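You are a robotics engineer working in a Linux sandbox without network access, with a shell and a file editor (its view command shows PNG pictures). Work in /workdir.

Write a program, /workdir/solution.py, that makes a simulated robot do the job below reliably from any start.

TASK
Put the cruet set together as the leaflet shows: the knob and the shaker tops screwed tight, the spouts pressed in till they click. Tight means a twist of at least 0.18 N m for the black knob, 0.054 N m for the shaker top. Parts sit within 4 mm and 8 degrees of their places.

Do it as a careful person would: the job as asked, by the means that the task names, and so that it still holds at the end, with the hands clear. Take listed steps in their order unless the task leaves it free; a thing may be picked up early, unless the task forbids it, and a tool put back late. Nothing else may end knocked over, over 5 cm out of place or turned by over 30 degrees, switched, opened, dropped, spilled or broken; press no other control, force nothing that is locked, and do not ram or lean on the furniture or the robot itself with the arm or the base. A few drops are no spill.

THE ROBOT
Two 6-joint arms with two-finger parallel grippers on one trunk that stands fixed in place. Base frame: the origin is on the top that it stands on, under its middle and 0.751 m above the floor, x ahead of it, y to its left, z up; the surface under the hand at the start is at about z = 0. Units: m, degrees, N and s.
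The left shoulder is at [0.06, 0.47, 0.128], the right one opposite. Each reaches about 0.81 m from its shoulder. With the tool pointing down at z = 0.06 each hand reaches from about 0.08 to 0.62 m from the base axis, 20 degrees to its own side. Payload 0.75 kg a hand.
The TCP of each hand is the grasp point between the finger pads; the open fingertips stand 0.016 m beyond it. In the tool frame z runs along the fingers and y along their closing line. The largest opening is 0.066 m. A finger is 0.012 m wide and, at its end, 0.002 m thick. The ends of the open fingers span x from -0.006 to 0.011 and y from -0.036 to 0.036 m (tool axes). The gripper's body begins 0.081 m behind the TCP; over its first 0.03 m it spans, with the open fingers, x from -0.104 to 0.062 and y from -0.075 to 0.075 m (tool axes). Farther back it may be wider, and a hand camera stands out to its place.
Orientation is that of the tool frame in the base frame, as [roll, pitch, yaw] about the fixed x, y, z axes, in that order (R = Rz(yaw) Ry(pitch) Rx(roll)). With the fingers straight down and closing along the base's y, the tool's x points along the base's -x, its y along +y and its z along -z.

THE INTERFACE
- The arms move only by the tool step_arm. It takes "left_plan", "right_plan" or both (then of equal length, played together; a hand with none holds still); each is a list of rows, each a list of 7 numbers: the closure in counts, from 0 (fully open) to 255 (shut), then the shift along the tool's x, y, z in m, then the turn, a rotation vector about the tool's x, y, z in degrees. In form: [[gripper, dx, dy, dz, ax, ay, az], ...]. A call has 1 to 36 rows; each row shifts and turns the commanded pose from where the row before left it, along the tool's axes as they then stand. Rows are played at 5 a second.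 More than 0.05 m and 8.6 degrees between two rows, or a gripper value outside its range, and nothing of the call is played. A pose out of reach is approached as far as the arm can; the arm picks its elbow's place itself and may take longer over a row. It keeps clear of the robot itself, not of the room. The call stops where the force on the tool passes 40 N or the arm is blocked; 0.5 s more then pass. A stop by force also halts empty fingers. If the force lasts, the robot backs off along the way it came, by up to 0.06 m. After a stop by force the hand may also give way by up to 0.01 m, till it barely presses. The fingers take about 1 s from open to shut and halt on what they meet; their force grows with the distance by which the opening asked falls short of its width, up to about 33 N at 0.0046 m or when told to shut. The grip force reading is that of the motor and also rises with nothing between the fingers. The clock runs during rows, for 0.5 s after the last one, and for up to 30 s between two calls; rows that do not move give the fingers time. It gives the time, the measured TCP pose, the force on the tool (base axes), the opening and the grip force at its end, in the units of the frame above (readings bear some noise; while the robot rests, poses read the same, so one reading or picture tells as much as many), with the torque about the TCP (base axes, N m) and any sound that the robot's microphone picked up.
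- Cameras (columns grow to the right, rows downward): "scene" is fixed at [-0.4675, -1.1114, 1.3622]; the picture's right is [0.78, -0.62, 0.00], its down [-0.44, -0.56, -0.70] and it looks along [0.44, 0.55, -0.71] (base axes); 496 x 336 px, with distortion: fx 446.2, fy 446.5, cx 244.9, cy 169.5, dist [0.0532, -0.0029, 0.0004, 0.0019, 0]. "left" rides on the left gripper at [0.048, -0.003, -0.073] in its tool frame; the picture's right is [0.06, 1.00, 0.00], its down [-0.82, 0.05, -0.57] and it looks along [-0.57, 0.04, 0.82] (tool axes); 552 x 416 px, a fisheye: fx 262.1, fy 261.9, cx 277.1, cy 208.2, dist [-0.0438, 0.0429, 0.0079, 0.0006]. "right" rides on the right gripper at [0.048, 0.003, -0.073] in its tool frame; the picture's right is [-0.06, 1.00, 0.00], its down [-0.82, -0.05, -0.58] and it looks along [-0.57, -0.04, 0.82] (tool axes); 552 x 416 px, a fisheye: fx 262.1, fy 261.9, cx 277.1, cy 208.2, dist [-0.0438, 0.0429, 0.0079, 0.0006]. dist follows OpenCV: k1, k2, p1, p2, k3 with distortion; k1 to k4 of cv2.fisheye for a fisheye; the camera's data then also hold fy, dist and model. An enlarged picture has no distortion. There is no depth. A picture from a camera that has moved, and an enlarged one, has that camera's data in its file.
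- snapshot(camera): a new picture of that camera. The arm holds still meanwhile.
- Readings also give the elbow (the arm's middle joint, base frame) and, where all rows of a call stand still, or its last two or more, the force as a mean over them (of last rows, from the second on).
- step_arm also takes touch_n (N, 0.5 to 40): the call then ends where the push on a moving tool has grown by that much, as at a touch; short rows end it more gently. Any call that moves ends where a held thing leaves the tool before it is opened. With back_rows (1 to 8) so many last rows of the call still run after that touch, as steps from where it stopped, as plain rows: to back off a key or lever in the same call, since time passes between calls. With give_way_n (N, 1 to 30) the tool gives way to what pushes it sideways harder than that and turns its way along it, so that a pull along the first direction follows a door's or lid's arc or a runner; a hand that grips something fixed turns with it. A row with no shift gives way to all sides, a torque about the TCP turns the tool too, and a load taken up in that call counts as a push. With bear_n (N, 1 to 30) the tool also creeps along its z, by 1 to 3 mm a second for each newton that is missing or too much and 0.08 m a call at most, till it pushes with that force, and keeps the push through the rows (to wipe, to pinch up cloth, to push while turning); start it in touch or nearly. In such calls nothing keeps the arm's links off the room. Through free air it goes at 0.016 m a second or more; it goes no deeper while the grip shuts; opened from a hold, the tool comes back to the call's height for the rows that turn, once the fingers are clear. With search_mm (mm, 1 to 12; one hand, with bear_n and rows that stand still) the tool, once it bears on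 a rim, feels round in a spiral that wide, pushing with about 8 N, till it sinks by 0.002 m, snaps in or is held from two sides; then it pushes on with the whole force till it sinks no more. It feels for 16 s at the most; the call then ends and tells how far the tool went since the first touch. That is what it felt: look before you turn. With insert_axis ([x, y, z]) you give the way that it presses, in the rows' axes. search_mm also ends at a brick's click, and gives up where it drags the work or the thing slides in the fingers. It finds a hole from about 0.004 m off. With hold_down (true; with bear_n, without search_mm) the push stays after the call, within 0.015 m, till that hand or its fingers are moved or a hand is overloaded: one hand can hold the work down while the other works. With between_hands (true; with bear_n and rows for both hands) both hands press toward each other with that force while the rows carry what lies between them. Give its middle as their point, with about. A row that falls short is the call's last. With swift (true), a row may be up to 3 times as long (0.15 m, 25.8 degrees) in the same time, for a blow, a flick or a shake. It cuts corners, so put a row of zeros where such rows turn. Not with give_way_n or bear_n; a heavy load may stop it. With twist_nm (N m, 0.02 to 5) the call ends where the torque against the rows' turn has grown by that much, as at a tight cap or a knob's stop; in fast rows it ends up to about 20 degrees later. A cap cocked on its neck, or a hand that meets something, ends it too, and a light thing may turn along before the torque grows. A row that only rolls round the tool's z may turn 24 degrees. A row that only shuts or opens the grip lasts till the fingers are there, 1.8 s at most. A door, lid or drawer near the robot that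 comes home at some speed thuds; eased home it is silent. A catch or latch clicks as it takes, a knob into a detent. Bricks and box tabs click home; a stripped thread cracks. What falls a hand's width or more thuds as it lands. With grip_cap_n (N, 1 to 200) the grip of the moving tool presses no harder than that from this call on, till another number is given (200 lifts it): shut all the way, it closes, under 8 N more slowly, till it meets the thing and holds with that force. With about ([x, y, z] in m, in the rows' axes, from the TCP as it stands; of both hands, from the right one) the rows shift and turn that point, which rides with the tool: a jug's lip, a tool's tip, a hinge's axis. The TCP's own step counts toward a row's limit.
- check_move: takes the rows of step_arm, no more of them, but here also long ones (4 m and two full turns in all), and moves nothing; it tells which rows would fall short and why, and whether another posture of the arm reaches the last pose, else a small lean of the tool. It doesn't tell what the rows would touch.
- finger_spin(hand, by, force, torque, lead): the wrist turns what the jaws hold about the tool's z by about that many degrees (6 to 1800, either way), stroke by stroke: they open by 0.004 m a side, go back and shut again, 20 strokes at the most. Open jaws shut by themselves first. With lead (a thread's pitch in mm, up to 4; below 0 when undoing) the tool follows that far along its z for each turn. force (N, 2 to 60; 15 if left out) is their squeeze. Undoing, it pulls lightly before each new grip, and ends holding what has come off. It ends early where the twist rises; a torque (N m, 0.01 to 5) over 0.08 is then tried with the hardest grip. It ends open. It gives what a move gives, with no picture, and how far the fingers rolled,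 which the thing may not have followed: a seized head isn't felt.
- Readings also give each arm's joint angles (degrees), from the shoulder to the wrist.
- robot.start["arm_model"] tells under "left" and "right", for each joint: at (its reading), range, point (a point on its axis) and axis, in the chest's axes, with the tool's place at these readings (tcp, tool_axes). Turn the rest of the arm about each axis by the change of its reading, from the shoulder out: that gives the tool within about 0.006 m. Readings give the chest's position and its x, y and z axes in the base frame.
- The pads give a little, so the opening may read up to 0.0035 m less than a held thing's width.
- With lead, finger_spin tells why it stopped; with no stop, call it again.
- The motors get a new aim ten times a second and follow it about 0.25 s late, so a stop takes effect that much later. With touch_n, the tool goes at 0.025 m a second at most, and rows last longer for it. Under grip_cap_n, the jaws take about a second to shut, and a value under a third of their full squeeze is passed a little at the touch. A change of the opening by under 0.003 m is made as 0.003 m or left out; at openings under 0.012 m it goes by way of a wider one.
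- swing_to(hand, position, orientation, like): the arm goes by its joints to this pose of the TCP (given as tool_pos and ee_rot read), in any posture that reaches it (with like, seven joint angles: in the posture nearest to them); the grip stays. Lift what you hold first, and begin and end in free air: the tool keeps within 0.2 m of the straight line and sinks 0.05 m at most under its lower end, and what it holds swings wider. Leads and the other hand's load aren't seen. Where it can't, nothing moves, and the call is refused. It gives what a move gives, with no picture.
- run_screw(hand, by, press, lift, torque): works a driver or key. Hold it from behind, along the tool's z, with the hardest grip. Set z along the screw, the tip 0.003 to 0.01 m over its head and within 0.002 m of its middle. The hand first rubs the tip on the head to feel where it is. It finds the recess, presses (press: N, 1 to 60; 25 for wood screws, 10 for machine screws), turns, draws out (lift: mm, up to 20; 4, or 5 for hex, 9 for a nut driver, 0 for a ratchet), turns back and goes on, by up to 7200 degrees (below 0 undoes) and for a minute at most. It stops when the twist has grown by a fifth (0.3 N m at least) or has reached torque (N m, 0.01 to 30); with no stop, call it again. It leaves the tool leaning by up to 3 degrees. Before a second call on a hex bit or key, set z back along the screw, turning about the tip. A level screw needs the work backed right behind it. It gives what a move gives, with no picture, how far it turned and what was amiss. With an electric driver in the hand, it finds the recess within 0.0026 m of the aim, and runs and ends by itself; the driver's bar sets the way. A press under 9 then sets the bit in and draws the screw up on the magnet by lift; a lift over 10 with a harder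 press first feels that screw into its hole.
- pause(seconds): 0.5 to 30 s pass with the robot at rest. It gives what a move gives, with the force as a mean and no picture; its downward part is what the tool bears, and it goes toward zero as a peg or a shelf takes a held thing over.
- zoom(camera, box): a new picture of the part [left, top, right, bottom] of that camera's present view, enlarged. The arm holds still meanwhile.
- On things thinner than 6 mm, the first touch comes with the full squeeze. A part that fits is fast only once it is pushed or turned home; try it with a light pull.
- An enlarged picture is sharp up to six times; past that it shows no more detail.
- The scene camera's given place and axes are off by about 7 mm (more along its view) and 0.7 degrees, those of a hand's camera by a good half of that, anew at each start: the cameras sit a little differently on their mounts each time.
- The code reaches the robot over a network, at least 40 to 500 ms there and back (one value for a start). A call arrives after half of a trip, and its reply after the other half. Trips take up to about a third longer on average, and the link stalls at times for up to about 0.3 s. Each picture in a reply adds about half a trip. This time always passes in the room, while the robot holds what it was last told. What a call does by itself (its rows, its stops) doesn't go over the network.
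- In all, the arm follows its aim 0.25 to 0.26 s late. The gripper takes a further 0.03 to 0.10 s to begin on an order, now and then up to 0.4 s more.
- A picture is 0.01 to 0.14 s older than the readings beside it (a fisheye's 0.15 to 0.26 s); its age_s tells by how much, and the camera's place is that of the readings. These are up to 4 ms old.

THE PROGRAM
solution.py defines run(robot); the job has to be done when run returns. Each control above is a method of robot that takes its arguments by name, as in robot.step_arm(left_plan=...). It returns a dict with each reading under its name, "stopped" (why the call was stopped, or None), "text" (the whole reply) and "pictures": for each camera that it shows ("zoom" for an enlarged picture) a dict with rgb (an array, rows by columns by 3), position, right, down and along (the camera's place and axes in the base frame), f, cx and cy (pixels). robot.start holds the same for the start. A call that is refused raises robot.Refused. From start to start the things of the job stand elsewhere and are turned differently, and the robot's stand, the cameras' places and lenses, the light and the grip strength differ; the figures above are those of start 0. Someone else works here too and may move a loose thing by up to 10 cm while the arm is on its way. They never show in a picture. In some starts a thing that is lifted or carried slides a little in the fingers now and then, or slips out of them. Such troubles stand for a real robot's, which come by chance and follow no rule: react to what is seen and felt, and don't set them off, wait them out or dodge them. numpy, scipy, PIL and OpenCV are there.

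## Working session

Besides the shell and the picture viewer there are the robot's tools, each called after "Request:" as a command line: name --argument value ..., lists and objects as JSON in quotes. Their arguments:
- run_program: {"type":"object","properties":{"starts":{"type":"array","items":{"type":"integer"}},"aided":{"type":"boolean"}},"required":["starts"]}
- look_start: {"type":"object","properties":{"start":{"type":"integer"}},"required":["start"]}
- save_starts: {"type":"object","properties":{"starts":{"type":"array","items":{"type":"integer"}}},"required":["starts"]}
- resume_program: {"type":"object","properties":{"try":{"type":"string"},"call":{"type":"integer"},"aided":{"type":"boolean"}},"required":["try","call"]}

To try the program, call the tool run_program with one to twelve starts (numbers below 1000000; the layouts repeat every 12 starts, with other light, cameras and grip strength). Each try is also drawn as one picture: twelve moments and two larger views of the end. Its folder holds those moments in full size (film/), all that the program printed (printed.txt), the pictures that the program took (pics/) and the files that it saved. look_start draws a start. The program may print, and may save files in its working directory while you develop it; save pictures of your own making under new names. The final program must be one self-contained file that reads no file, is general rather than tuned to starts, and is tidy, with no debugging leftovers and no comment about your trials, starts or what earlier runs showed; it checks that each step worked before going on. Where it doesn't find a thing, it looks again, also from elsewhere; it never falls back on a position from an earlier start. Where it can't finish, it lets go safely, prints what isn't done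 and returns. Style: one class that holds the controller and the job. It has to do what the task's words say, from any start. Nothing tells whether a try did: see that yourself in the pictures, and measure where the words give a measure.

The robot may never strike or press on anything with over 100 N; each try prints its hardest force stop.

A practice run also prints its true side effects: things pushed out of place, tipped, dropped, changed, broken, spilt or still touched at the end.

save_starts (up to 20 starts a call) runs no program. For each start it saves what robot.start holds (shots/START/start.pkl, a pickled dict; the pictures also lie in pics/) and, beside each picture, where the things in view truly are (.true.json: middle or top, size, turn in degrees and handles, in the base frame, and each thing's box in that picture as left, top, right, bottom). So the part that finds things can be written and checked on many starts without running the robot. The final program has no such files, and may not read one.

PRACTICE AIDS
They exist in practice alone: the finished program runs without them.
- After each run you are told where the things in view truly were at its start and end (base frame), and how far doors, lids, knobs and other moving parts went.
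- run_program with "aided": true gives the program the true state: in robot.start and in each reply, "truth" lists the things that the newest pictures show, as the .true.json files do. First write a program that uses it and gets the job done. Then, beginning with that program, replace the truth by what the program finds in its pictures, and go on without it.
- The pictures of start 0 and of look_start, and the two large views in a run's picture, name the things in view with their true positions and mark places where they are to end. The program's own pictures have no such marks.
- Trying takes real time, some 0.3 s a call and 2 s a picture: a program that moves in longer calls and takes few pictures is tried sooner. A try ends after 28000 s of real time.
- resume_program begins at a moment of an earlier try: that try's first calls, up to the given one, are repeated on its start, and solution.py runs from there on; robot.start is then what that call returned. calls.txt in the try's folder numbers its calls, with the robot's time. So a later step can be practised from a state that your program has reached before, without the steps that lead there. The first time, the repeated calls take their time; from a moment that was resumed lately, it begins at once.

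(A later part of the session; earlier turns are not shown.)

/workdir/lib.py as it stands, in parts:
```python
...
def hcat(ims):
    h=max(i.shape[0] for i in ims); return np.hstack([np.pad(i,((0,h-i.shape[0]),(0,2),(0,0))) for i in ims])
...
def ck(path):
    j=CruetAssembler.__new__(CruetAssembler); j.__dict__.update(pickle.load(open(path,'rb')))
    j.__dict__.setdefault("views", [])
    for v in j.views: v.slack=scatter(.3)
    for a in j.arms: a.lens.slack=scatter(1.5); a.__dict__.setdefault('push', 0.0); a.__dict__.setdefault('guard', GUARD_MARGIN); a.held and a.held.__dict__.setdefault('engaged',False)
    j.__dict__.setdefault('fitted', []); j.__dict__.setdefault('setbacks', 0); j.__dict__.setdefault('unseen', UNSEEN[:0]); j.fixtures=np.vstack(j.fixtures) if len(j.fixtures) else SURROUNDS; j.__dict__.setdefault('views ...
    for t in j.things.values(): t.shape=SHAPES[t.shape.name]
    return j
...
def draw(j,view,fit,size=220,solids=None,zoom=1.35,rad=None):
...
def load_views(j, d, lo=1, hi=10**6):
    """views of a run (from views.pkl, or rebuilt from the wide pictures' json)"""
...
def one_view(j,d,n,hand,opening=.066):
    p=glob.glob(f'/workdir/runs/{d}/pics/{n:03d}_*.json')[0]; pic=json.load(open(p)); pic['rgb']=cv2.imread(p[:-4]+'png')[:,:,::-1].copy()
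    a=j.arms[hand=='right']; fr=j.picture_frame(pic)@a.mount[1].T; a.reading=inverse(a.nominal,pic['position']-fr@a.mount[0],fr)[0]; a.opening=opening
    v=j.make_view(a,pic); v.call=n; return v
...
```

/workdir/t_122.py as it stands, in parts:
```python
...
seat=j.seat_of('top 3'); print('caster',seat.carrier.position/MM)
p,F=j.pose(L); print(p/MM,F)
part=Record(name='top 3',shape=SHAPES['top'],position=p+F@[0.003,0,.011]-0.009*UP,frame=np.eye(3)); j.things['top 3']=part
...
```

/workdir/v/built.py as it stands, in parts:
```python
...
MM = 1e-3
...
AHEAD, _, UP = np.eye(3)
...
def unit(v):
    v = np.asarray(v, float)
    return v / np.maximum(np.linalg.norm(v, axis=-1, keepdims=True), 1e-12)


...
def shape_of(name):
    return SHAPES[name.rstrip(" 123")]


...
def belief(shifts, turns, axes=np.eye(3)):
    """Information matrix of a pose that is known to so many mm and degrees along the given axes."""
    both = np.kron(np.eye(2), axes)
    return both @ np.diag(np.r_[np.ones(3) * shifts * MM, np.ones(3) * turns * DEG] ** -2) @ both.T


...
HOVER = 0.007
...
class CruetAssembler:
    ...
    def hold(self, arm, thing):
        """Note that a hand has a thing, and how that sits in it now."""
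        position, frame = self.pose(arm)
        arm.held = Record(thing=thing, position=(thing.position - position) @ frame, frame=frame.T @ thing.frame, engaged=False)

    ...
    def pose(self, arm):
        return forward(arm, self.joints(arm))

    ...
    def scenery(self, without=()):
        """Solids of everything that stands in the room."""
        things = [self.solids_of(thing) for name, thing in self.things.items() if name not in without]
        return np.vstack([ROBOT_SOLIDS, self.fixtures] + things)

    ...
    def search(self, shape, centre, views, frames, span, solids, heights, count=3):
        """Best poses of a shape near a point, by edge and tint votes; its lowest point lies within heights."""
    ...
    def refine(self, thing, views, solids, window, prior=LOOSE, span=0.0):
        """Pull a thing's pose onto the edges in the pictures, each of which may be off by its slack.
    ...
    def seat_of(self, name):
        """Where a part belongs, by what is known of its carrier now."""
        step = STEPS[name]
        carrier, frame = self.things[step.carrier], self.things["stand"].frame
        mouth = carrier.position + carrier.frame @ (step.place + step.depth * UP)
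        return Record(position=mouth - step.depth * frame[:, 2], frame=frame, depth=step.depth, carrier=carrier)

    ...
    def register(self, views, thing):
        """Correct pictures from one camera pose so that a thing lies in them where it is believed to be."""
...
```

```bash
cd /workdir; cat > t_122c.py <<'EOF'
exec(open('t_122.py').read().split('ims=[]')[0])
c=seat.carrier; j.register([side],c); p0=part.position.copy()
for dz in np.arange(-7,6,1.):
    part.position=p0+dz*MM*UP
    fit=j.refine(part,[side],j.scenery([part.name]),1.2*MM,belief(3,1.2),.006)
    print(dz,'%.2f'%fit.support,fit.tally,(fit.position-seat.position)/MM)
part.position=p0; j.hold(L,part)
one_view(j,'063_start122',956,'left',.033); P,F=j.pose(L); print('hand moved',(P+F@L.held.position-p0)/MM); part.position=P+F@L.held.position; part.frame=F@L.held.frame
v=one_view(j,'063_start122',957,'right'); v.centre+=0
for span in (.008,):
    f=j.refine(c,[v],j.scenery([c.name]),1.2*MM,belief(5,.01),span); v.centre=v.centre-(f.position-c.position)
print(len(j.register([v],c)))
fit=j.refine(part,[v],j.scenery([part.name]),1.2*MM,belief(3,3),.006); print('%.2f'%fit.support,fit.tally,(fit.position-seat.position)/MM,fit.frame[:,2],unit(part.position-v.centre))
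cv2.imwrite('v/t.jpg',hcat([draw(j,v,c,500,j.scenery([c.name]),1.7),draw(j,v,Record(shape=fit.shape,frame=fit.frame,position=fit.position+fit.shifts[0][0]),500,j.scenery([part.name]),1.7)]))
EOF
python3 t_122c.py; cat t_top.py | head -40; ls -d runs/060* runs/058* runs/057* | tr '\n' ' '; ls runs/060_start94
```

```text
caster [215.55  -2.36  14.  ]
[212.9   -4.34 111.58] [[ 0.39  0.92  0.1 ]
 [ 0.89 -0.4   0.23]
 [ 0.25 -0.   -0.97]]
part [215.54   0.99  90.85] 0.6795238542179599
-7.0 0.55 [[24.7  41.53 58.18]] [ 0.36  2.65 10.57]
-6.0 0.56 [[25.12 41.53 58.19]] [ 0.39  2.8  10.53]
-5.0 0.55 [[24.47 41.53 58.18]] [ 0.5   2.45 10.63]
-4.0 0.56 [[24.98 41.53 58.18]] [ 0.54  2.4  10.66]
-3.0 0.56 [[24.84 41.52 58.17]] [ 0.65  2.18 10.71]
-2.0 0.68 [[32.72 44.76 60.6 ]] [-0.36  4.13 17.35]
-1.0 0.68 [[32.41 44.76 60.6 ]] [-0.38  4.17 17.34]
0.0 0.69 [[33.01 44.76 60.6 ]] [-0.38  4.11 17.39]
1.0 0.70 [[32.92 43.76 60.59]] [-0.25  4.   17.42]
2.0 0.73 [[33.37 42.75 60.59]] [-0.2   3.87 17.49]
3.0 0.70 [[32.51 43.76 60.6 ]] [-0.14  3.86 17.46]
4.0 0.72 [[33.79 43.75 60.59]] [-0.09  3.72 17.55]
5.0 0.73 [[34.   43.75 60.58]] [-0.    3.58 17.6 ]
hand moved [-0.06  2.83 -6.68]
1
0.80 [[39.24 45.94 59.64]] [ 1.56  5.34 10.26] [-0.    0.01  1.  ] [-0.29  0.89 -0.36]
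import re,glob,sys
for d in sorted(glob.glob('runs/05[0-9]_start*')+glob.glob('runs/06[0-9]_start*')):
    try: L=open(d+'/out.txt').read().split('\n')
    except: continue
    cur=None; out=[]
    for i,l in enumerate(L):
        if '=====' in l: cur=l.split('===== ')[1]
        if cur and cur.startswith("top") and 'circle 1.0 at 4.0' in l:
            m=re.search(r'short (\S+) off \[(.*?)\]',l); lo=re.search(r'lower to (\S+) short (\S+) off \[(.*?)\]',L[i-1])
            nxt=' '.join(L[i+1:i+6]); bad='SETBACK' in nxt
            off=[float(x) for x in m.group(2).split()]
            out.append('%.1f/%.1f%s'%(4+float(m.group(1)),(off[0]**2+off[1]**2)**.5,'*BAD' if bad else ''))
    if out: print(d[5:],*out)
runs/057_start72 runs/057_start73 runs/057_start74 runs/057_start75 runs/057_start76 runs/057_start77 runs/057_start78 runs/057_start79 runs/057_start80 runs/057_start81 runs/057_start82 runs/057_start83 runs/058_start78 runs/060_start105 runs/060_start109 runs/060_start84 runs/060_start86 runs/060_start87 runs/060_start88 runs/060_start89 runs/060_start90 runs/060_start91 runs/060_start92 runs/060_start94 runs/060_start95 calls.txt
ck_0107_survey.pkl
ck_0130_stand.pkl
ck_0175_rack.pkl
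ck_0213_stem.pkl
ck_0245_collar.pkl
ck_0370_knob.pkl
ck_0387_creep.pkl
ck_0403_oil.pkl
ck_0440_vinegar.pkl
ck_0481_spout1.pkl
ck_0519_spout2.pkl
ck_0565_salt.pkl
ck_0599_pepper.pkl
ck_0635_sugar.pkl
ck_0740_top1.pkl
ck_0854_top2.pkl
ck_0961_top3.pkl
ck_0999_pot.pkl
ck_1066_liner.pkl
ck_1107_lid.pkl
ck_1137_dipper.pkl
ck_1141_end.pkl
film
film.png
out.txt
pics
printed.txt
solution.py
tr
views.pkl
```

View /workdir/v/t.jpg

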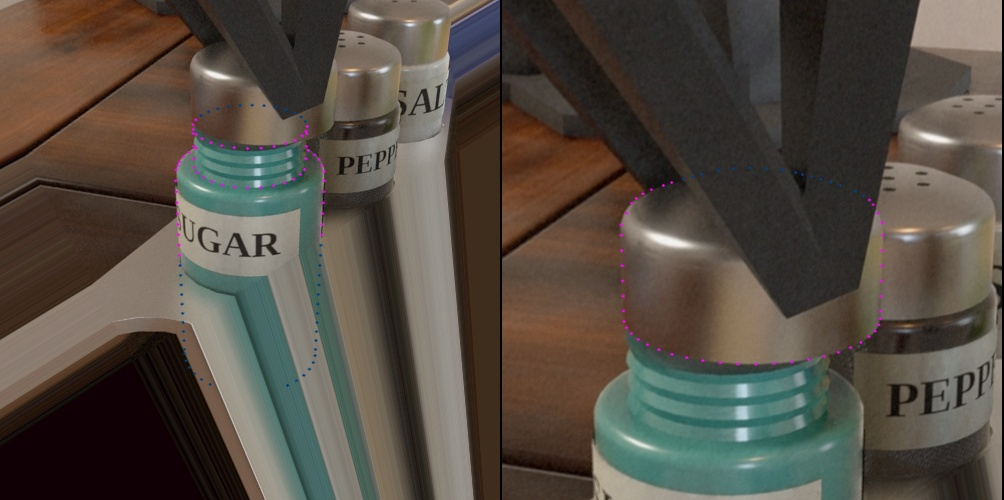

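```bash
cd /workdir; cat dev.py; grep -n -A32 "===== top 2" runs/060_start94/out.txt | cut -c1-190 | head -70
```

```text
# ---- development harness (not part of the final program)
import re, os, sys, pickle, json, time, traceback, copy
np.set_printoptions(precision=1, suppress=True, linewidth=190)
cv2.setNumThreads(1)
NAMES={'cruet stand':'stand','holed rack':'rack','wooden stem':'stem','white collar':'collar','oil bottle':'oil','vinegar bottle':'vinegar','salt caster':'salt','pepper caster':'pepper','sugar caster':'sugar','mustard pot':'pot','blue liner':'liner','mustard lid':'lid','mustard dipper':'dipper','black knob':'knob','pouring spout':'spout','shaker top':'top'}
def short_text(r): return ' '.join(l for l in r['text'].split('\n') if not re.match(r'(left|right)_|time_s|chest|truth', l))[:300]
class Dev(CruetAssembler):
    def __init__(self, robot):
        self.ncall = 0; self.truth = {}; self.trace = []; self.page = 0; self.out = open('out.txt', 'w'); self.events = []; self.t0 = robot.start['time_s']
        self.note_truth(robot.start); self.resumed = os.path.exists('/workdir/resume.txt') and robot.start['time_s'] > 1
        if self.resumed:
            self.__dict__.update(pickle.load(open(open('/workdir/resume.txt').read().strip(), 'rb'))); self.robot = robot; self.page = 0
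            self.__dict__.pop('views', None); self.__dict__.setdefault('setbacks', 0); self.__dict__.setdefault('unseen', UNSEEN[:0])
            if isinstance(self.fixtures, list): self.fixtures = np.vstack(self.fixtures + [SURROUNDS])
            self.fitted = [n for n in self.fitted if n != 'stand']
            for t in self.things.values(): t.shape = SHAPES[t.shape.name]
            for a in self.arms:
                if a.held: a.held.__dict__.setdefault('engaged', False)
        else:
            super().__init__(robot)
    def note_truth(self, reply):
        seen = {}
        for t in reply.get('truth') or []: seen.setdefault(NAMES.get(t['name'], t['name']), []).append(t)
        for n, L in seen.items():
            old = [u for u in self.truth.get(n, []) if n in ('top', 'spout') and all(norm(np.array(u['centre']) - t['centre']) > .02 for t in L)]
            self.truth[n] = (L + old)[:{'top': 3, 'spout': 2}.get(n, 1) + 2 * (n in ('top', 'spout'))]
    def true_off(self, thing):
        L = self.truth.get(thing.shape.name)
        if not L: return ''
        t = min(L, key=lambda t: norm(middle_of(thing) - t['centre'])); return 'TRUE %s tilt %s' % ((t['centre'] - middle_of(thing)) / MM, t.get('tilt'))
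    def true_seat(self, name):
        if 'stand' not in self.truth or shape_of(name).name not in self.truth: return ''
        s = self.truth['stand'][0]; F = turn_about(2, (s['yaw'] + 90) * DEG); p = np.array(s['centre']) - F @ SHAPES['stand'].middle; n = name
        while n != 'stand': p = p + F @ STEPS[n].place; n = STEPS[n].carrier
        p = p + F @ shape_of(name).middle; t = min(self.truth[shape_of(name).name], key=lambda t: norm(p - t['centre']))
        return '%s %s t%s' % (name, np.round((t['centre'] - p) / MM).astype(int).tolist(), t.get('tilt'))
    def say(self, *a):
        print('[%d %.0fs c%.0f]' % (self.ncall, self.reply['time_s'], time.process_time()), *a, file=self.out, flush=True)
    def call(self, name, **k):
        self.ncall += 1
        if self.reply['time_s'] - self.t0 > globals().get('CAP', 4500): self.say('TIME CAP'); raise KeyboardInterrupt
        r = super().call(name, **k); self.note_truth(r)
        if r.get('heard'): self.say('SOUND', r['heard'])
        if r.get('stopped') or 'out of reach' in r['text']:
            self.say('STOP', name, sys._getframe(3).f_code.co_name, sys._getframe(4).f_code.co_name, r.get('stopped'), '|', short_text(r), *[self.pose(a)[0] / MM for a in self.arms])
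        return r
    def make_view(self, arm, picture):
        v = super().make_view(arm, picture)
        rec = {**vars(v), 'rgb': None, 'arm': arm.name, 'postures': [(a.name, r, o) for a, r, o in v.postures], 'key': (tuple(np.round(picture['position'], 4)), round(picture['cx'], 1)), 'call': self.ncall, 'truth': copy.deepcopy(self.truth)}
        v.call = self.ncall; pickle.dump(rec, open('views.pkl', 'ab')); return v
    def checkpoint(self, tag):
        state = {k: v for k, v in self.__dict__.items() if k not in ('robot', 'out', 'resumed', 'trace', 'events', 't0')}
        state['reply'] = {k: v for k, v in self.reply.items() if k != 'pictures'}
        pickle.dump(state, open('ck_%04d_%s.pkl' % (self.ncall, tag.replace(' ', '')), 'wb')); self.flush_trace()
    def picture(self, view, fit, solids, shift=0, size=240):
        sh = fit.shape; c = middle_of(fit); rad = sh.reach * 1.3 + .008
        if view.dist is None:
            rays = bearings(view, np.array([[276., 276], [276, 0], [0, 276], [276, 552], [552, 276]])) @ view.frame.T; r2 = np.tan(angle_between(rays[1:], rays[0]).mean()) * norm(c - view.centre)
            if r2 < rad: c = view.centre + rays[0] * norm(c - view.centre); rad = r2
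        ax = frame_along(c - view.centre); m = np.linspace(-rad, rad, size); P = c - m[None, :, None] * ax[:, 0] - m[:, None, None] * ax[:, 1]
        im = (255 * (self.sample(view.rgb, project(view, P))[:, :, ::-1] / 255.) ** .7).astype(np.uint8).copy()
        p = self.seen_outline(fit, view, solids)[0] + shift
        l = (p - view.centre) @ ax; uv = -l[:, :2] / l[:, 2:] * norm(c - view.centre) / rad * (size - 1) / 2 + (size - 1) / 2
        for q in uv: cv2.circle(im, tuple(np.round(q * 16).astype(int).tolist()), 14, (255, 0, 255), -1, cv2.LINE_AA, 4)
        return im
    def show(self, fit, views, solids, tag, last=9):
        for v, (sft, _), t in list(zip(views, fit.shifts, fit.tally))[-last:]:
            im = self.picture(v, fit, solids, sft)
            cv2.putText(im, '%d %s %s %s %.2f' % (self.ncall, tag, fit.shape.name, v.arm.name[0], t[0] / (t[1] + 1e-9)), (2, 11), 0, .4, (0, 255, 255), 1)
            os.makedirs('tr', exist_ok=True); cv2.imwrite('tr/%04d_%04d_%s.jpg' % (self.ncall, self.page, tag), im, [1, 88]); self.page += 1
    def flush_trace(self): pass
    def refine(self, thing, views, solids, *a, **k):
        fit = super().refine(thing, views, solids, *a, **k); who = sys._getframe(1).f_code.co_name
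        if who == 'look_again': who = sys._getframe(2).f_code.co_name
        if who in ('fit_near', '<listcomp>'): self.last_fit = (views, solids)
        elif who in ('slid_fits', 'fit_in_seat'): pass
        elif who not in ('<genexpr>', 'find_boards', 'forget_moved'):
            self.show(fit, views, solids, who[:8], 2 if who == 'sight_in' else 9)
            self.say('  ', who, thing.shape.name, 'sup %.2f n %.0f' % (fit.support, fit.tally[:, 1].sum()), 'd', (middle_of(fit) - middle_of(thing)) / MM, 'rot', turn_vector(fit.frame @ thing.frame.T) / DEG, 'sh', norm(np.array([u[0] for u in fit.shifts])) / MM, 'sd', np.sqrt(np.diag(fit.spread))[:3] / MM)
        return fit
    def fit_in_seat(self, part, seat, views):
        fit = super().fit_in_seat(part, seat, views); self.__dict__.pop('last_fit', None); self.show(fit, views, self.scenery([part.name]), 'see_in')
        self.say('   see_in_seat', part.shape.name, 'sup %.2f n %.0f' % (fit.support, fit.tally[:, 1].sum()), 'd', (fit.position - seat.position) / MM); return fit
    def fit_near(self, shape, centre, *a, **k):
        fit = super().fit_near(shape, centre, *a, **k); who = sys._getframe(1).f_code.co_name
        if fit is not None:
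            views, solids = self.__dict__.pop('last_fit')
            if who != 'candidates':
                self.show(fit, views, solids, who[:8])
                self.say('  ', who, shape.name, 'merit %.2f lead %.2f sup %.2f' % (fit.merit, getattr(fit, 'lead', 0), fit.support), 'd', (middle_of(fit) - centre) / MM, 'tilt %.0f' % (angle_between(fit.frame[:, 2], UP) / DEG), self.true_off(fit))
        elif who != 'candidates': self.say('  ', who, shape.name, 'NO VIEWS')
        return fit
    def take_stock(self, names, *a):
        known = set(self.things); super().take_stock(names, *a)
        self.say('STOCK missing', self.missing(names), ', '.join('%s %.0f' % (n, 100 * t.merit) for n, t in self.things.items() if n not in known))
        for n, t in self.things.items():
            if n not in known and self.truth.get(t.shape.name) and min(norm(middle_of(t) - u['centre']) for u in self.truth[t.shape.name]) > .02 and t.shape.name != 'top': self.say('WRONG', n, middle_of(t) / MM, self.true_off(t))
    def calibrate(self, views):
        marks = super().calibrate(views); self.say('errors', *[a.errors[:6] / DEG for a in self.arms], len(marks))
        if os.path.exists('/workdir/keep_views'): pickle.dump({**{k: v for k, v in self.__dict__.items() if k not in ('robot', 'out', 'reply')}, 'views': views, 'marks': marks}, open('survey.pkl', 'wb'))
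        return marks
    def search_for(self, names, arms):
        if self.missing(names): self.say('SEARCH', names)
        super().search_for(names, arms)
    def survey(self):
        if not self.resumed: super().survey(); self.checkpoint('survey')
    def place_stand(self):
        if not self.fitted: self.say('===== stand'); super().place_stand(); self.checkpoint('stand')
    def fit_part(self, name):
        self.say('=====', name, self.setbacks); super().fit_part(name); self.say('DONE', name, self.true_seat(name)); self.checkpoint(name)
        if name == globals().get('LAST'): raise KeyboardInterrupt
    def persist(self, task, *a):
        def guarded(*a):
            try: return task(*a)
            except Setback: raise
            except Exception as e: self.say('CRASH', traceback.format_exc()[-700:]); raise Setback('crash') from None
        return super().persist(guarded, *a)
    def report(self, setback):
        self.say('SETBACK', setback, '@', '>'.join(f.name for f in traceback.extract_tb(setback.__traceback__)[3:])); self.checkpoint('setback'); super().report(setback)
    def pick(self, thing, g):
        self.say('pick', thing.name, g.arm.name, 'lean', g.lean, 'h %.0f touch %.0f merit %.2f' % (g.height / MM, g.touch / MM, g.merit), 'at', thing.position / MM, 'z', (thing.frame @ g.frame)[:, 2] * 10)
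        super().pick(thing, g); self.say('  width %.1f force %.1f' % (g.arm.opening / MM, self.reply[g.arm.name + '_finger_force']))
    def lower(self, arm, seat, height, step):
        r = super().lower(arm, seat, height, step); t = arm.held.thing
        self.say('  lower to %.1f short %.1f' % (height / MM, r / MM), 'off', (t.position - seat.position)[:2] / MM, 'F', self.reply[arm.name + '_ft_force']); return r
    def circle(self, arm, seat, height, radius):
        super().circle(arm, seat, height, radius); t = arm.held.thing; r = self.height_over(arm, seat) - height
        self.say('  circle %.1f at %.1f short %.1f' % (radius / MM, height / MM, r / MM), 'off', (t.position - seat.position)[:2] / MM, 'F', self.reply[arm.name + '_ft_force']); return r
    def steer(self, arm, position, frame, *a, **k):
        n = self.ncall; super().steer(arm, position, frame, *a, **k); self.say('  steer', self.ncall - n, (self.pose(arm)[0] - position) / MM)
    def swing(self, stroke, angle, push=0.0, wobble=0.0):
        r = super().swing(stroke, angle, push, wobble); t = stroke.arm.held and stroke.arm.held.thing
        if t and t.shape.name not in THREADS:
            if push and t.name == 'liner': self.say('  push %d angle %.0f h %.1f' % (push, angle / DEG, (t.position - self.seat_of(t.name).position)[2] / MM), 'F', self.reply[stroke.arm.name + '_ft_force'])
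            return r
        if push: self.events.append(int(round(r * 100))); self.fz = self.reply[stroke.arm.name + '_ft_force'][2]
        elif stroke.arm.held: self.say('  stroke %.0f' % (angle / DEG), self.events, 'off', (stroke.arm.held.thing.position - stroke.axis) / MM, 'Fz', getattr(self, 'fz', 0)); self.events = []
        return r
    def plan_strokes(self, part):
        g = super().plan_strokes(part); self.say('  strokes', g.arm.name, 'lean', g.lean, 'h %.0f touch %.0f stroke %.0f' % (g.height / MM, g.touch / MM, g.stroke / DEG)); return g
    def plan_handover(self, thing, first, seconds):
        p = super().plan_handover(thing, first, seconds)
        self.say('  handover', first.arm.name, first.lean, 'h %.0f' % (first.height / MM), '->', p and (p.grasp.lean, round(p.grasp.height / MM), forward(first.arm, p.posture)[0] / MM)); return p
    def see_in_seat(self, name):
        r = super().see_in_seat(name); self.say('  seen height %.1f' % (r / MM)); return r
    def press_in(self, part, seat):
        z = part.position[2]; n = self.ncall; r = super().press_in(part, seat); self.say('  pressed', r, 'sank %.1f' % ((z - part.position[2]) / MM), 'to %.1f' % ((part.position - seat.position)[2] / MM), self.ncall - n); return r
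    def check_grip(self, arm):
        t = arm.held.thing; p, f = middle_of(t), t.frame; super().check_grip(arm)
        if norm(middle_of(t) - p) > .003 or norm(turn_vector(t.frame @ f.T)) > 3 * DEG: self.say('  SLID', t.name, (middle_of(t) - p) / MM, turn_vector(t.frame @ f.T) / DEG, self.true_off(t))
    def find_route(self, arm, goal, margin, manner="plain"):
        r = super().find_route(arm, goal, margin, manner)
        if manner == "creeping":
            self.say('  CREEP', arm.name, sys._getframe(1).f_code.co_name, sys._getframe(3).f_code.co_name, 'room %.2f' % r.room, 'ends', self.clearance(arm, np.array([self.joints(arm), goal]), self.moving_balls(arm), self.obstacles(arm)) / MM)
            self.goal = (arm.name, goal, margin); self.checkpoint('creep')
        return r
    def park(self, arm):
        self.say('PARK', arm.held.thing.name); super().park(arm)
    def film(self, arm, centre, radius, tag=''):
        v = self.zoom(arm, centre, radius); cv2.imwrite('film_%04d_%s.jpg' % (self.ncall, tag), v.rgb[:, :, ::-1]); return v
def harness(body):
    def run(robot):
        d = Dev(robot)
        try: body(d)
        except KeyboardInterrupt: pass
        except Exception: d.say('CRASH', traceback.format_exc()[-900:])
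        d.say('END fitted', len(d.fitted), '; '.join(s for s in map(d.true_seat, d.fitted) if re.search(r'[3-9]\d*[],]|\d\d|t[4-9]', s[s.find('['):]))); d.checkpoint('end')
    return run
383:[740 1530s c165] ===== top 2 0
384-[744 1540s c167]    inspect set merit 0.44 lead 0.00 sup 0.73 d [-1.5  0.9 -2.1] tilt 0 
385-[748 1553s c168]    inspect top merit 0.58 lead 41.22 sup 0.83 d [-0.3  0.5 -0.3] tilt 1 
386-[748 1553s c169] pick top 2 left lean 15 h 12 touch 6 merit 2.41 at [202.2 259.5  10.8] z [ 1.7  2.  -9.7]
387-[751 1560s c169]    reach_for top sup 0.74 n 55 d [-1.  -0.5 -0.6] rot [ 0.  0. -0.] sh [0.1] sd [0.5 0.5 0.6]
388-[752 1561s c169]   steer 1 [-0.5  1.3 -0. ]
389-[753 1562s c169]   steer 1 [ 0.  -0.3  0.4]
390-[756 1565s c169]    check_grip top sup 0.85 n 48 d [ 0.   0.4 -0.3] rot [-0.1  0.2 -0.1] sh [0.1] sd [0.4 0.5 0.6]
391-[756 1565s c169]   width 33.0 force 18.7
392-[759 1578s c170]    check_grip top sup 0.78 n 47 d [0.2 0.3 0.1] rot [0.2 0.  0. ] sh [0.1] sd [0.4 0.6 0.6]
393-[761 1579s c170]    register pepper sup 0.56 n 31 d [ 0.  0. -0.] rot [ 0.  0. -0.] sh [1.3] sd [0. 0. 0.]
394-[761 1579s c170]    sight_in top sup 0.79 n 48 d [-1.2 -0.2  0.5] rot [ 0.   0.1 -0. ] sh [0.1] sd [0.4 0.8 1.2]
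395-[763 1588s c171]    register pepper sup 0.62 n 56 d [-0. -0. -0.] rot [ 0. -0. -0.] sh [2.3] sd [0. 0. 0.]
396-[763 1588s c171]    sight_in top sup 0.79 n 89 d [-0.7 -0.1  2. ] rot [-0.4  0.9 -0. ] sh [1.6 0.5] sd [0.3 0.3 0.3]
397-[764 1589s c171]   steer 1 [ 0.2 -0.4 -0.2]
398-[765 1590s c171]   lower to 4.8 short 1.5 off [-0.4 -1. ] F [0.0, 0.6, 6.6]
399-[766 1593s c171]   circle 1.0 at 4.0 short 2.2 off [ 0.5 -1.5] F [-0.9, 2.9, 2.0]
400-[769 1603s c171]   strokes left lean 30 h 10 touch 9 stroke 140
401-[773 1614s c172]    reach_for top sup 0.86 n 58 d [-0.1  2.  -0.3] rot [-0.  0. -0.] sh [0.1] sd [0.5 0.6 0.6]
402-[774 1616s c172]   steer 1 [0.4 0.5 0.4]
403-[775 1617s c172]   steer 1 [-0.5 -0.5 -0.5]
404-[779 1625s c172]   stroke 140 [7, 3] off [-1.   2.2 -1.4] Fz 7.4
405-[782 1631s c172]    screw_tight top sup 0.88 n 59 d [-1.3  1.   0.4] rot [0. 0. 0.] sh [0.1] sd [0.4 0.6 0.5]
406-[784 1633s c172]   steer 2 [ 0.4 -0.4  1. ]
407-[788 1641s c172]   stroke 140 [4, -4] off [-0.4  0.7 -0.7] Fz 5.3
408-[791 1646s c172]    screw_tight top sup 0.85 n 59 d [-0.7  0.6 -1. ] rot [-0.  0.  0.] sh [0.1] sd [0.4 0.6 0.5]
409-[792 1647s c172]   steer 1 [ 0.2  0.4 -2. ]
410-[796 1656s c172]   stroke 140 [1, -12] off [ 0.7  0.4 -1. ] Fz 5.4
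411-[799 1661s c172]    screw_tight top sup 0.85 n 57 d [ 0.  -0.1 -0. ] rot [0. 0. 0.] sh [0.] sd [0.4 0.6 0.5]
412-[800 1662s c172]   steer 1 [-0.4  0.8 -0.5]
413-[804 1670s c172]   stroke 140 [4, -8] off [ 1.2  0.7 -0.8] Fz 5.5
414-[807 1676s c172]    screw_tight top sup 0.84 n 49 d [ 0.5 -1.4 -0.3] rot [ 0.  0. -0.] sh [0.1] sd [0.5 0.6 0.5]
415-[808 1677s c172]   steer 1 [-0.4  0.4  0.2]
```

```bash
cd /workdir; cat > t_sight.py <<'EOF'
import re,glob,sys,numpy as np,collections
R=collections.defaultdict(list)
for d in sorted(sum((glob.glob('runs/%s_start*'%r) for r in sys.argv[1:]),[])):
    try: L=open(d+'/out.txt').read().split('\n')
    except: continue
    for i,l in enumerate(L):
        m=re.search(r'sight_in (\w+) sup (\S+) n (\d+) d \[(.*?)\].*sh \[(.*?)\]',l)
        if m and 'steer' in L[i+1]:
            k=i
            while 'sight_in' in L[k] or 'register' in L[k]: k-=1
            regs=[re.search(r'sup (\S+) n (\d+)',x).groups() for x in L[k:i] if 'register' in x]
            e=i
            while e<len(L) and not re.search('DONE|SETBACK|strokes|pressed',L[e]): e+=1
            R[m.group(1)].append((float(m.group(2)),[float(x) for x in m.group(4).split()],[float(x) for x in m.group(5).split()],regs,sum('circle' in x for x in L[i:e]),d[5:],l.split()[0],e<len(L) and 'SETBACK' in L[e]))
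for k,v in R.items():
    D=np.array([x[1] for x in v]); print(k,len(v),'sup',np.percentile([x[0] for x in v],[0,5,50]).round(2),'dz',np.percentile(D[:,2],[0,5,50,95,100]).round(1),'dxy',np.percentile(np.hypot(D[:,0],D[:,1]),[50,95,100]).round(1),'own n',np.percentile([int(x[3][0][1]) for x in v],[5,25,50]),'views',np.bincount([len(x[3]) for x in v]),'circles',np.bincount([x[4] for x in v]))
for k in ('top','knob'):
  for x in R[k]:
    if x[4]>2 or x[7] or x[0]<.66: print(k,*x)
EOF
python3 t_sight.py 054 055 056 057 060
```

```text
rack 36 sup [0.42 0.49 0.65] dz [-4.9 -1.   1.   2.2  2.4] dxy [0.9 2.5 3.2] own n [ 0.  20.5 33. ] views [ 0  0 32  4] circles [14 11  3  5  0  1  1  0  1]
stem 29 sup [0.76 0.78 0.87] dz [-1.9 -0.2  0.6  2.1  2.6] dxy [1.1 2.2 2.3] own n [13. 16. 28.] views [ 0  0 28  1] circles [4 9 9 3 2 0 0 1 0 1]
collar 29 sup [0.65 0.8  0.85] dz [-2.4 -1.   0.2  1.1  2.1] dxy [0.9 1.6 4.1] own n [ 8. 15. 27.] views [ 0  0 12 17] circles [11 11  1  4  2]
knob 29 sup [0.74 0.74 0.79] dz [0.8 1.1 1.9 3.5 3.8] dxy [1.8 2.9 4.1] own n [0. 0. 3.] views [ 0  0  4 24  1] circles [ 0 28  1]
oil 30 sup [0.48 0.67 0.78] dz [-0.9 -0.7  0.8  2.7  3.4] dxy [1.1 1.9 2.2] own n [ 0.   24.75 34.5 ] views [ 0  0 23  7] circles [25  4  0  0  0  0  0  0  1]
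vinegar 29 sup [0.64 0.66 0.74] dz [-0.5 -0.3  1.   2.4  2.7] dxy [1.4 3.  3.9] own n [ 2.8 12.  17. ] views [ 0  0 14 15] circles [28  0  0  0  0  0  0  1]
spout 58 sup [0.6  0.72 0.76] dz [-3.1 -0.2  0.8  3.   6.8] dxy [1.6 2.8 3.1] own n [ 6. 14. 34.] views [ 0  0 42 13  3] circles [56  1  0  1]
salt 29 sup [0.75 0.75 0.79] dz [-1.3 -1.   0.7  2.3  2.5] dxy [0.8 2.4 2.9] own n [15. 19. 21.] views [ 0  0 13 16] circles [25  4]
pepper 29 sup [0.66 0.69 0.74] dz [-1.  -0.3  1.   2.3  2.5] dxy [1.  2.5 3.1] own n [10.8 17.  20. ] views [ 0  0  2 27] circles [28  1]
sugar 29 sup [0.72 0.73 0.81] dz [-0.1 -0.1  1.1  2.5  2.7] dxy [0.9 2.1 3.4] own n [11. 12. 16.] views [ 0  0  1 28] circles [26  2  1]
top 89 sup [0.49 0.65 0.79] dz [-5.8  0.8  1.7  3.6  4.3] dxy [1.4 2.7 4.9] own n [ 0. 10. 23.] views [ 0  0 68 19  2] circles [ 0 82  4  0  0  2  1]
pot 34 sup [0.72 0.78 0.86] dz [-0.2  0.1  1.2  2.4  3.3] dxy [1.4 2.4 4. ] own n [18.  22.  37.5] views [ 0  0 20  7  7] circles [34]
liner 34 sup [0.76 0.81 0.88] dz [-0.2 -0.1  0.9  2.1  2.4] dxy [1.6 3.1 4.4] own n [ 3.9 34.  40. ] views [ 0  0 30  4] circles [13  1  1  0  2  1  3  2  7  0  0  1  1  0  0  0  0  0  0  1  0  0  0  0
  0  0  0  0  0  0  0  0  0  0  0  0  0  0  0  0  0  0  0  0  0  0  0  0
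  0  0  0  0  0  0  0  0  1]
lid 29 sup [0.6  0.63 0.82] dz [-1.2 -1.   0.5  1.9  2.5] dxy [1.4 3.5 4.3] own n [ 2.4  9.  17. ] views [ 0  0 23  6] circles [15  3  2  1  2  0  0  2  3  0  0  1]
dipper 28 sup [0.75 0.76 0.79] dz [-1.5 -0.9  0.3  2.1  2.3] dxy [1.9 3.9 5. ] own n [52.7 54.  55. ] views [ 0  0 28] circles [27  0  0  0  1]
top 0.64 [-0.1, 0.2, 1.4] [1.6, 0.3] [('0.59', '25'), ('0.71', '47')] 1 057_start73 [827 False
top 0.49 [-1.5, -2.3, -5.8] [0.6, 0.1, 0.3] [('0.51', '34'), ('0.62', '54'), ('0.63', '50')] 1 057_start79 [764 False
top 0.65 [-1.9, 0.3, 2.8] [1.8, 2.9] [('0.56', '28'), ('0.65', '34')] 5 060_start84 [807 False
top 0.68 [-1.2, -0.4, 2.7] [1.1, 1.4] [('0.56', '34'), ('0.72', '48')] 5 060_start88 [863 False
top 0.63 [-1.3, -1.2, 3.7] [0.8, 1.8] [('0.62', '32'), ('0.64', '52')] 6 060_start89 [844 False
top 0.65 [-0.1, -0.9, -2.5] [2.4, 0.3] [('0.77', '12'), ('0.67', '58')] 1 060_start92 [1224 False
```

```bash
cd /workdir; cat > t_sight2.py <<'EOF'
from lib import *
import re
def cases(kind,runs):
  for d in sorted(sum((glob.glob('runs/%s_start*'%r) for r in runs),[])):
    try: L=open(d+'/out.txt').read().split('\n')
    except: continue
    name=None
    for i,l in enumerate(L):
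        if '=====' in l: name=l.split('===== ')[1][:-2]
        m=re.search(r'sight_in (\w+) sup (\S+) n (\d+) d \[(.*?)\]',l)
        if m and 'steer' in L[i+1] and m.group(1)==kind:
            k=i
            while 'sight_in' in L[k] or 'register' in L[k]: k-=1
            lo,hi=int(L[k+1].split()[0][1:]),int(l.split()[0][1:])
            c=[p for p in sorted(glob.glob(d+'/ck_*')) if int(os.path.basename(p)[3:7])<lo and 'creep' not in p][-1]
            j=ck(c); V=load_views(j,d,lo,hi)
            for a in j.arms: a.held=None
            seat=j.seat_of(name); part=j.things[name]=Record(name=name,shape=shape_of(name),position=seat.position+(seat.depth+HOVER)*UP,frame=seat.frame)
            yield d[5:]+':%d'%hi,j,V,seat,part,m.group(4)
def old(j,part,views):
    fit = j.refine(part, views, j.scenery([part.name]), 1.2 * MM, belief(3, 1.2), 0.006)
    if fit.support < 0.64:
        wide = j.refine(part, views, j.scenery([part.name]), 2 * MM, belief(9, 3), 0.016)
        fit = wide if wide.support > fit.support + 0.04 else fit
    return fit
def new(j,part,views):
    fits=[j.refine(Record(shape=part.shape,position=part.position+r*UP,frame=part.frame), views, j.scenery([part.name]), 1.2 * MM, belief(3, 1.2), span) for r,span in ((0,.006),(.003,.003),(.007,.003))]
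    return max(fits,key=lambda f:f.tally.sum(0)@[1,-.55,0])
if __name__=='__main__':
  for tag,j,V,seat,part,d in cases(sys.argv[1],sys.argv[2:]):
    views=sum((j.register([v],seat.carrier) for v in V),[])
    if not views: continue
    p0=part.position.copy(); out=[[],[]]
    for dz in (2,0,-2,-4):
        part.position=p0+dz*MM*UP
        for o,f in zip(out,(old,new)): fit=f(j,part,views); o.append('%4.1f/%2.0f'%((fit.position-p0)[2]/MM,100*fit.support))
    print('%-18s'%tag,len(V),len(views),*out[0],'|',*out[1],'| logged',d,(fit.position-p0)[:2]/MM,fit.tally[:,0]/(fit.tally[:,1]+1e-9),flush=True)
EOF
(python3 t_sight2.py top 060 > v/a.txt &  python3 t_sight2.py top 057 > v/b.txt; wait); cat v/a.txt v/b.txt
```

```text
060_start105:775   3 3  1.8/83  1.8/83  1.7/83  1.7/84 |  1.8/84  1.8/83  1.8/84  1.7/84 | logged -0.4 -1.   1.4 [-0.05 -0.98] [0.89 0.86 0.81]
060_start105:902   2 2  3.3/84  3.3/84  3.2/84  3.3/83 |  3.3/84  3.3/84  3.3/84  3.2/85 | logged -0.7 -1.9  1.8 [-0.16 -2.45] [0.87 0.88]
060_start105:1020  2 2  0.4/80  0.4/81  0.4/79  0.4/80 |  0.4/80  0.4/81  0.4/80  0.4/80 | logged -0.4 -2.8  1.5 [-1.54 -4.29] [0.86 0.78]
060_start109:671   2 2  0.9/81  0.9/81  0.9/81  0.9/82 |  1.0/82  1.0/81  1.0/82  0.9/82 | logged -1.   0.9  1.3 [-0.83  1.23] [0.93 0.75]
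060_start109:775   2 2  1.3/65  1.3/65  1.2/66  1.6/67 |  1.3/66  1.3/65  1.3/66  1.6/67 | logged -1.6 -0.2  1.9 [-2.48  0.46] [0.48 0.9 ]
060_start109:892   2 2 -0.0/78 -0.1/77 -0.1/77 -0.2/77 |  0.1/78 -0.0/78 -0.0/78 -0.0/78 | logged -0.2 -0.5  1.1 [-0.71 -0.25] [0.84 0.78]
060_start84:711    2 2  2.2/86  2.1/86  2.1/86  2.0/86 |  2.2/86  2.4/86  2.3/86  2.0/86 | logged  1.2 -1.   0.7 [ 1.22 -2.81] [0.93 0.85]
060_start84:807    2 2  2.1/70  2.1/70  2.0/70  2.0/71 |  2.1/71  2.2/72  2.1/71  2.1/71 | logged -1.9  0.3  2.8 [-1.9   1.44] [0.7  0.76]
060_start84:927    3 3  1.5/76  1.4/77  1.4/76  1.4/77 |  1.5/77  1.5/77  1.5/77  1.5/77 | logged -0.2  0.7  1.8 [-0.16  1.15] [0.84 0.75 0.77]
060_start86:629    2 2  2.6/80  2.6/81  2.6/82  2.5/80 |  2.7/82  2.6/81  2.7/82  2.6/81 | logged -0.3  1.3  1.9 [0.7  1.86] [0.85 0.82]
060_start86:729    2 2  2.3/84  2.3/84  2.2/84  2.2/84 |  2.3/84  2.3/84  2.3/84  2.3/84 | logged 0.9 1.4 1.9 [0.27 1.57] [0.89 0.85]
060_start86:841    2 2  2.4/76  2.4/76  2.4/76 -6.4/46 |  2.5/76  2.5/76  2.4/76  2.4/76 | logged  0.8 -1.6  2.1 [ 0.93 -1.66] [0.81 0.76]
060_start87:686    2 2  1.4/82  1.4/82  1.3/82  1.3/82 |  1.4/82  1.4/82  1.4/82  1.4/82 | logged -0.3 -1.1  1.2 [ 0.78 -1.05] [0.88 0.82]
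060_start87:786    2 2  2.3/78  2.3/78  2.3/79  2.3/81 |  2.4/79  2.4/79  2.4/79  2.4/79 | logged 1.  0.3 1.5 [ 1.29 -0.26] [0.82 0.8 ]
060_start87:898    2 2 -0.4/81 -0.4/80 -0.5/81 -0.5/80 | -0.3/81 -0.4/80 -0.3/81 -0.4/81 | logged 1.3 0.3 1.8 [0.84 0.56] [0.86 0.81]
060_start88:755    2 2  1.5/81  1.5/81  1.5/81  1.4/81 |  1.5/81  1.5/81  1.5/81  1.5/81 | logged  0.2 -0.1  0.6 [0.38 1.28] [0.87 0.8 ]
060_start88:863    2 2  4.0/65  3.9/65  3.9/65  4.0/66 |  3.9/67  4.0/66  3.9/67  4.0/66 | logged -1.2 -0.4  2.7 [ 0.3  -1.69] [0.56 0.82]
060_start88:976    2 2  0.9/83  0.9/83  0.9/84  0.8/84 |  0.9/83  0.9/83  0.9/84  0.8/84 | logged  0.3 -0.3  1.2 [2.27 0.74] [0.86 0.87]
060_start89:742    2 2  2.4/80  2.4/80  2.4/80 -2.1/68 |  2.4/80  2.5/80  2.5/80  2.5/80 | logged -1.1 -0.7  2.1 [-0.86 -1.06] [0.81 0.84]
060_start89:844    2 2  2.3/77  2.3/77  2.2/77 -2.3/58 |  2.3/77  2.3/77  2.3/77  2.3/77 | logged -1.3 -1.2  3.7 [-2.22 -0.17] [0.86 0.73]
060_start89:967    2 2  2.8/79  2.8/79  2.8/79  2.7/78 |  2.8/79  2.8/79  2.8/79  2.8/79 | logged -1.5 -0.5  1.7 [-1.67 -0.97] [0.84 0.79]
060_start90:785    2 2  4.7/87  4.6/87  4.6/87  4.6/86 |  4.7/87  4.6/87  4.6/87  4.7/87 | logged -0.4 -1.3  3.5 [-1.95 -1.34] [0.91 0.88]
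060_start90:896    3 3  4.3/61  3.0/63  3.3/65  3.1/64 |  4.4/62  4.3/64  3.4/67  3.1/64 | logged  1.8 -1.6  4.3 [ 0.51 -0.94] [0.81 0.4  0.75]
060_start90:1007   3 3  6.1/79  6.1/79  6.1/80  6.1/80 |  6.1/79  6.1/79  6.1/79  6.1/79 | logged  1.3 -0.8  4.3 [ 1.23 -1.1 ] [0.79 0.79 0.84]
060_start91:834    2 2  1.7/78  1.6/78  1.6/78  1.6/78 |  1.7/79  1.7/78  1.7/79  1.6/78 | logged -0.6 -1.2  0.7 [ 0.36 -0.22] [0.9  0.72]
060_start91:933    2 2  2.0/79  2.0/79  2.0/79  2.0/78 |  2.1/80  2.1/80  2.1/80  2.1/80 | logged -0.1  0.1  1.4 [ 2.22 -1.29] [0.86 0.79]
060_start91:1049   3 2  2.8/66  2.8/64 -5.5/49 -5.2/49 |  2.8/66  2.8/64  1.2/55  1.2/55 | logged -1.  -2.   1.8 [-0.04  0.16] [0.34 0.77]
060_start92:1010   2 2  3.3/82  3.3/82  3.3/82  3.2/83 |  3.3/82  3.3/82  3.3/82  3.2/83 | logged -1.  -0.4  2.1 [ 0.03 -0.29] [0.87 0.83]
060_start92:1110   2 2  1.7/81  1.6/81  1.6/81  1.6/81 |  1.7/81  1.7/81  1.6/81  1.7/81 | logged -2.   0.5  1.  [-2.39  0.99] [0.81 0.86]
060_start92:1224   2 2 -2.1/77 -5.4/67 -5.6/66 -5.5/66 | -2.1/77 -5.4/67 -2.1/77 -2.1/78 | logged -0.1 -0.9 -2.5 [-0.43 -0.49] [0.88 0.73]
060_start94:662    4 4  4.8/76  4.8/77  4.5/67  4.7/77 |  4.8/77  4.8/77  4.8/77  4.8/77 | logged -0.4  1.9  3.2 [-0.1  -0.73] [0.76 0.78 0.85 0.73]
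060_start94:763    2 2  1.9/81  1.9/81  1.9/80  1.9/80 |  1.9/81  1.9/81  1.9/81  2.0/81 | logged -0.7 -0.1  2.  [0.98 0.54] [0.86 0.81]
060_start94:879    3 3  3.5/78  3.5/78  3.5/78  3.0/60 |  3.6/78  3.6/79  3.5/79  3.5/79 | logged -1.2 -0.7  2.6 [ 0.87 -0.36] [0.91 0.65 0.82]
060_start95:820    2 2  0.6/84  0.5/84  0.5/84  0.5/84 |  0.6/84  0.6/84  0.5/84  0.6/84 | logged 0.7 1.2 2.4 [1.87 0.06] [0.92 0.82]
060_start95:931    2 1  3.1/73  3.0/75  2.7/74 -5.8/49 |  3.4/75  3.0/75  3.4/75  2.9/76 | logged 0.4 0.6 3.3 [0.06 1.42] [0.84]
060_start95:1042   3 2  2.7/74  2.7/74  2.7/74 -5.5/51 |  2.7/75  2.8/75  2.7/75  2.8/75 | logged  2.  -0.7  3.  [2.98 0.08] [0.77 0.79]
057_start72:658    2 2  2.2/83  2.2/83  2.1/83  2.1/84 |  2.3/84  2.3/83  2.3/84  2.1/84 | logged -1.3  0.4  1.3 [-0.6  -1.18] [0.91 0.81]
057_start72:762    2 2  2.4/78  2.4/78  2.4/78 -5.7/41 |  2.4/78  2.4/78  2.4/78  2.4/78 | logged -0.9 -0.3  1.4 [-1.96 -0.57] [0.79 0.82]
057_start72:873    4 3  1.8/78  1.7/78  1.7/78  1.7/78 |  1.8/78  1.8/78  1.8/78  1.8/78 | logged -0.  -0.6  2.1 [-0.32 -0.33] [0.86 0.67 0.8 ]
057_start73:720    2 2  0.7/83  0.6/82  0.6/83  0.5/84 |  0.7/83  0.7/83  0.6/83  0.5/84 | logged 0.1 0.9 1.6 [0.68 0.38] [0.85 0.89]
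057_start73:827    2 2  0.5/62  0.4/63 -0.1/57  0.4/63 |  0.6/62  0.4/63  0.5/62  0.4/63 | logged -0.1  0.2  1.4 [-0.08  0.83] [0.69 0.62]
057_start73:934    2 2  0.4/80  0.4/80  0.3/80  0.2/80 |  0.4/80  0.4/80  0.3/80  0.3/80 | logged -0.6  0.1  1.9 [-1.33  0.62] [0.87 0.78]
057_start74:764    2 2  2.1/84  2.1/85  2.0/85  2.0/84 |  2.2/84  2.1/85  2.1/85  2.0/85 | logged 0.6 0.1 1.9 [ 0.55 -0.16] [0.89 0.86]
057_start74:866    2 2  2.7/79  2.1/44 -6.4/50 -6.7/49 |  2.7/79  2.7/79  2.6/79  2.7/79 | logged  0.8 -0.1  2.  [0.48 0.63] [0.86 0.77]
057_start74:984    3 3  3.4/74  3.4/74  3.3/73  3.2/67 |  3.4/74  3.4/74  3.4/74  3.4/73 | logged 0.1 2.4 2.  [0.21 2.58] [0.66 0.85 0.74]
057_start75:710    2 2  2.1/80  2.1/79  2.0/79  2.0/79 |  2.1/80  2.1/79  2.1/80  2.1/79 | logged -1.2 -0.8  1.  [-1.92 -1.48] [0.86 0.77]
057_start75:808    2 2  3.0/70  3.0/68  3.0/68  2.2/57 |  3.0/70  3.1/70  3.0/68  3.0/68 | logged  1.4 -0.8  1.4 [ 1.75 -0.62] [0.79 0.6 ]
057_start75:918    3 2  2.1/76  2.1/75  2.1/75  2.1/75 |  2.1/76  2.1/75  2.1/75  2.1/75 | logged  1.1 -1.5  1.8 [ 1.52 -1.69] [0.76 0.79]
057_start76:725    2 2  1.7/81  1.7/81  1.6/80  1.6/80 |  1.7/82  1.7/81  1.7/82  1.7/82 | logged -0.3 -2.3  1.7 [ 1.16 -2.44] [0.84 0.85]
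057_start76:827    3 2  1.6/82  1.6/81  1.5/81  1.5/81 |  1.6/82  1.6/81  1.5/81  1.5/81 | logged  0.2 -0.6  1.2 [-0.48 -0.68] [0.88 0.79]
057_start76:944    2 2  1.4/81  1.3/81  1.3/81  1.3/81 |  1.4/81  1.4/82  1.3/81  1.4/82 | logged -1.2 -2.   1.6 [-2.41 -2.15] [0.87 0.82]
057_start77:683    2 2  1.8/88  1.7/88  1.7/88  1.6/88 |  1.8/89  1.7/88  1.8/89  1.7/88 | logged -1.9  0.6  2.2 [-2.11  0.84] [0.95 0.87]
057_start77:788    2 2  1.6/84  1.6/84  1.6/84  1.5/84 |  1.7/85  1.6/84  1.7/85  1.6/84 | logged -0.5  0.6  1.7 [-1.62  1.05] [0.88 0.86]
057_start77:904    2 2  4.4/81  4.4/81  4.3/82  4.3/82 |  4.4/81  4.5/81  4.3/82  4.4/81 | logged  1.2 -0.1  2.3 [ 0.96 -0.32] [0.86 0.8 ]
057_start78:961    2 2  2.7/78  2.8/77  2.6/78  2.6/78 |  2.7/78  2.8/78  2.6/78  2.6/78 | logged -0.8 -0.3  2.1 [ 0.15 -0.43] [0.79 0.83]
057_start78:1058   2 2  1.3/81  1.3/81  1.3/81  1.3/82 |  1.3/81  1.3/82  1.3/81  1.3/82 | logged -1.7 -3.1  2.4 [-1.61 -3.88] [0.84 0.85]
057_start78:1167   2 2  2.6/79  2.6/79  2.6/78  2.6/80 |  2.6/79  2.7/79  2.6/79  2.7/79 | logged -1.5 -0.7  2.7 [-2.33 -1.63] [0.81 0.82]
057_start78:1290   3 3  4.6/76  4.5/75  4.6/76  4.5/75 |  4.6/76  4.6/76  4.6/76  4.6/76 | logged  0.3 -1.1  3.8 [ 1.27 -1.63] [0.75 0.79 0.8 ]
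057_start79:658    2 2  1.6/83  1.6/83  1.5/83  1.5/83 |  1.6/83  1.6/83  1.5/83  1.5/83 | logged -1.2  1.   1.8 [-0.96  1.39] [0.9  0.82]
057_start79:764    3 3  2.0/66 -5.5/48 -5.6/47 -5.6/47 |  2.0/66  2.1/65  2.1/65  2.0/65 | logged -1.5 -2.3 -5.8 [0.17 0.74] [0.48 0.74 0.78]
057_start79:872    2 2  3.9/73  3.9/73  2.0/58 -8.4/36 |  3.9/73  3.9/73  2.0/58 -8.4/36 | logged  4.2 -2.6  3.9 [2.95 2.18] [0.28 0.45]
057_start79:1019   3 3  2.2/71  2.2/71  2.2/74 -0.3/52 |  2.2/74  2.2/73  2.2/74  2.2/73 | logged 0.6 1.8 2.4 [1.28 2.04] [0.76 0.73 0.76]
057_start80:890    2 2  2.8/82  2.8/82  2.8/82 -3.9/58 |  2.8/82  2.8/82  2.8/82  2.8/81 | logged -1.  -0.2  1.6 [-0.83 -0.3 ] [0.88 0.8 ]
057_start80:999    2 2  2.2/78  2.1/78  2.1/78  2.1/77 |  2.2/78  2.1/78  2.1/78  2.2/78 | logged -1.4 -0.1  1.2 [-1.25 -0.4 ] [0.83 0.78]
057_start80:1118   2 2  3.7/79  3.6/79  3.7/79  3.7/79 |  3.7/79  3.7/79  3.7/79  3.7/79 | logged -1.3 -1.1  1.8 [-2.46 -0.59] [0.88 0.77]
057_start81:608    3 2  1.6/88  1.5/88  1.5/88  1.5/88 |  1.6/88  1.6/88  1.6/88  1.6/88 | logged -1.  -2.3  1.6 [ 0.43 -2.48] [0.89 0.92]
057_start81:708    2 2  2.4/74  2.4/74  2.4/73  0.7/58 |  2.4/74  2.4/74  2.4/73  2.5/73 | logged -1.6 -1.3  1.8 [-0.75 -1.52] [0.77 0.74]
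057_start81:818    3 2  3.0/79  3.0/79  3.0/79  0.1/54 |  3.0/79  3.1/79  3.0/79  3.0/78 | logged -0.5 -0.   1.7 [ 0.48 -2.39] [0.85 0.76]
057_start82:661    3 2  1.9/78  1.9/78  1.9/79  1.9/79 |  2.0/79  2.1/79  1.9/79  1.9/79 | logged 0.4 0.9 2.9 [0.44 3.15] [0.81 0.83]
057_start82:760    2 2  1.4/78  1.3/78  1.3/78  1.3/78 |  1.4/78  1.3/78  1.3/78  1.3/78 | logged  0.4 -0.   2.  [ 0.46 -0.12] [0.87 0.73]
057_start82:872    2 2  3.3/80 -0.9/64 -1.6/63 -1.5/63 |  3.3/80  3.3/80  3.3/80  3.3/80 | logged -1.3 -0.3  1.2 [-0.92 -0.2 ] [0.92 0.75]
057_start83:685    2 2  0.5/81  0.4/82  0.4/82  0.4/82 |  0.5/81  0.4/82  0.5/81  0.4/82 | logged 0.  1.5 1.5 [0.14 1.68] [0.92 0.76]
057_start83:792    2 2  0.6/81  0.6/81  0.6/81  0.6/82 |  0.6/81  0.6/82  0.6/81  0.6/82 | logged -2.  -0.2  1.4 [-1.51  0.21] [0.85 0.84]
057_start83:908    2 2  1.7/78  1.7/78  1.7/77  1.6/77 |  1.7/78  1.7/78  1.7/78  1.7/78 | logged -0.7 -0.   1.4 [-1.19 -1.15] [0.85 0.76]
```

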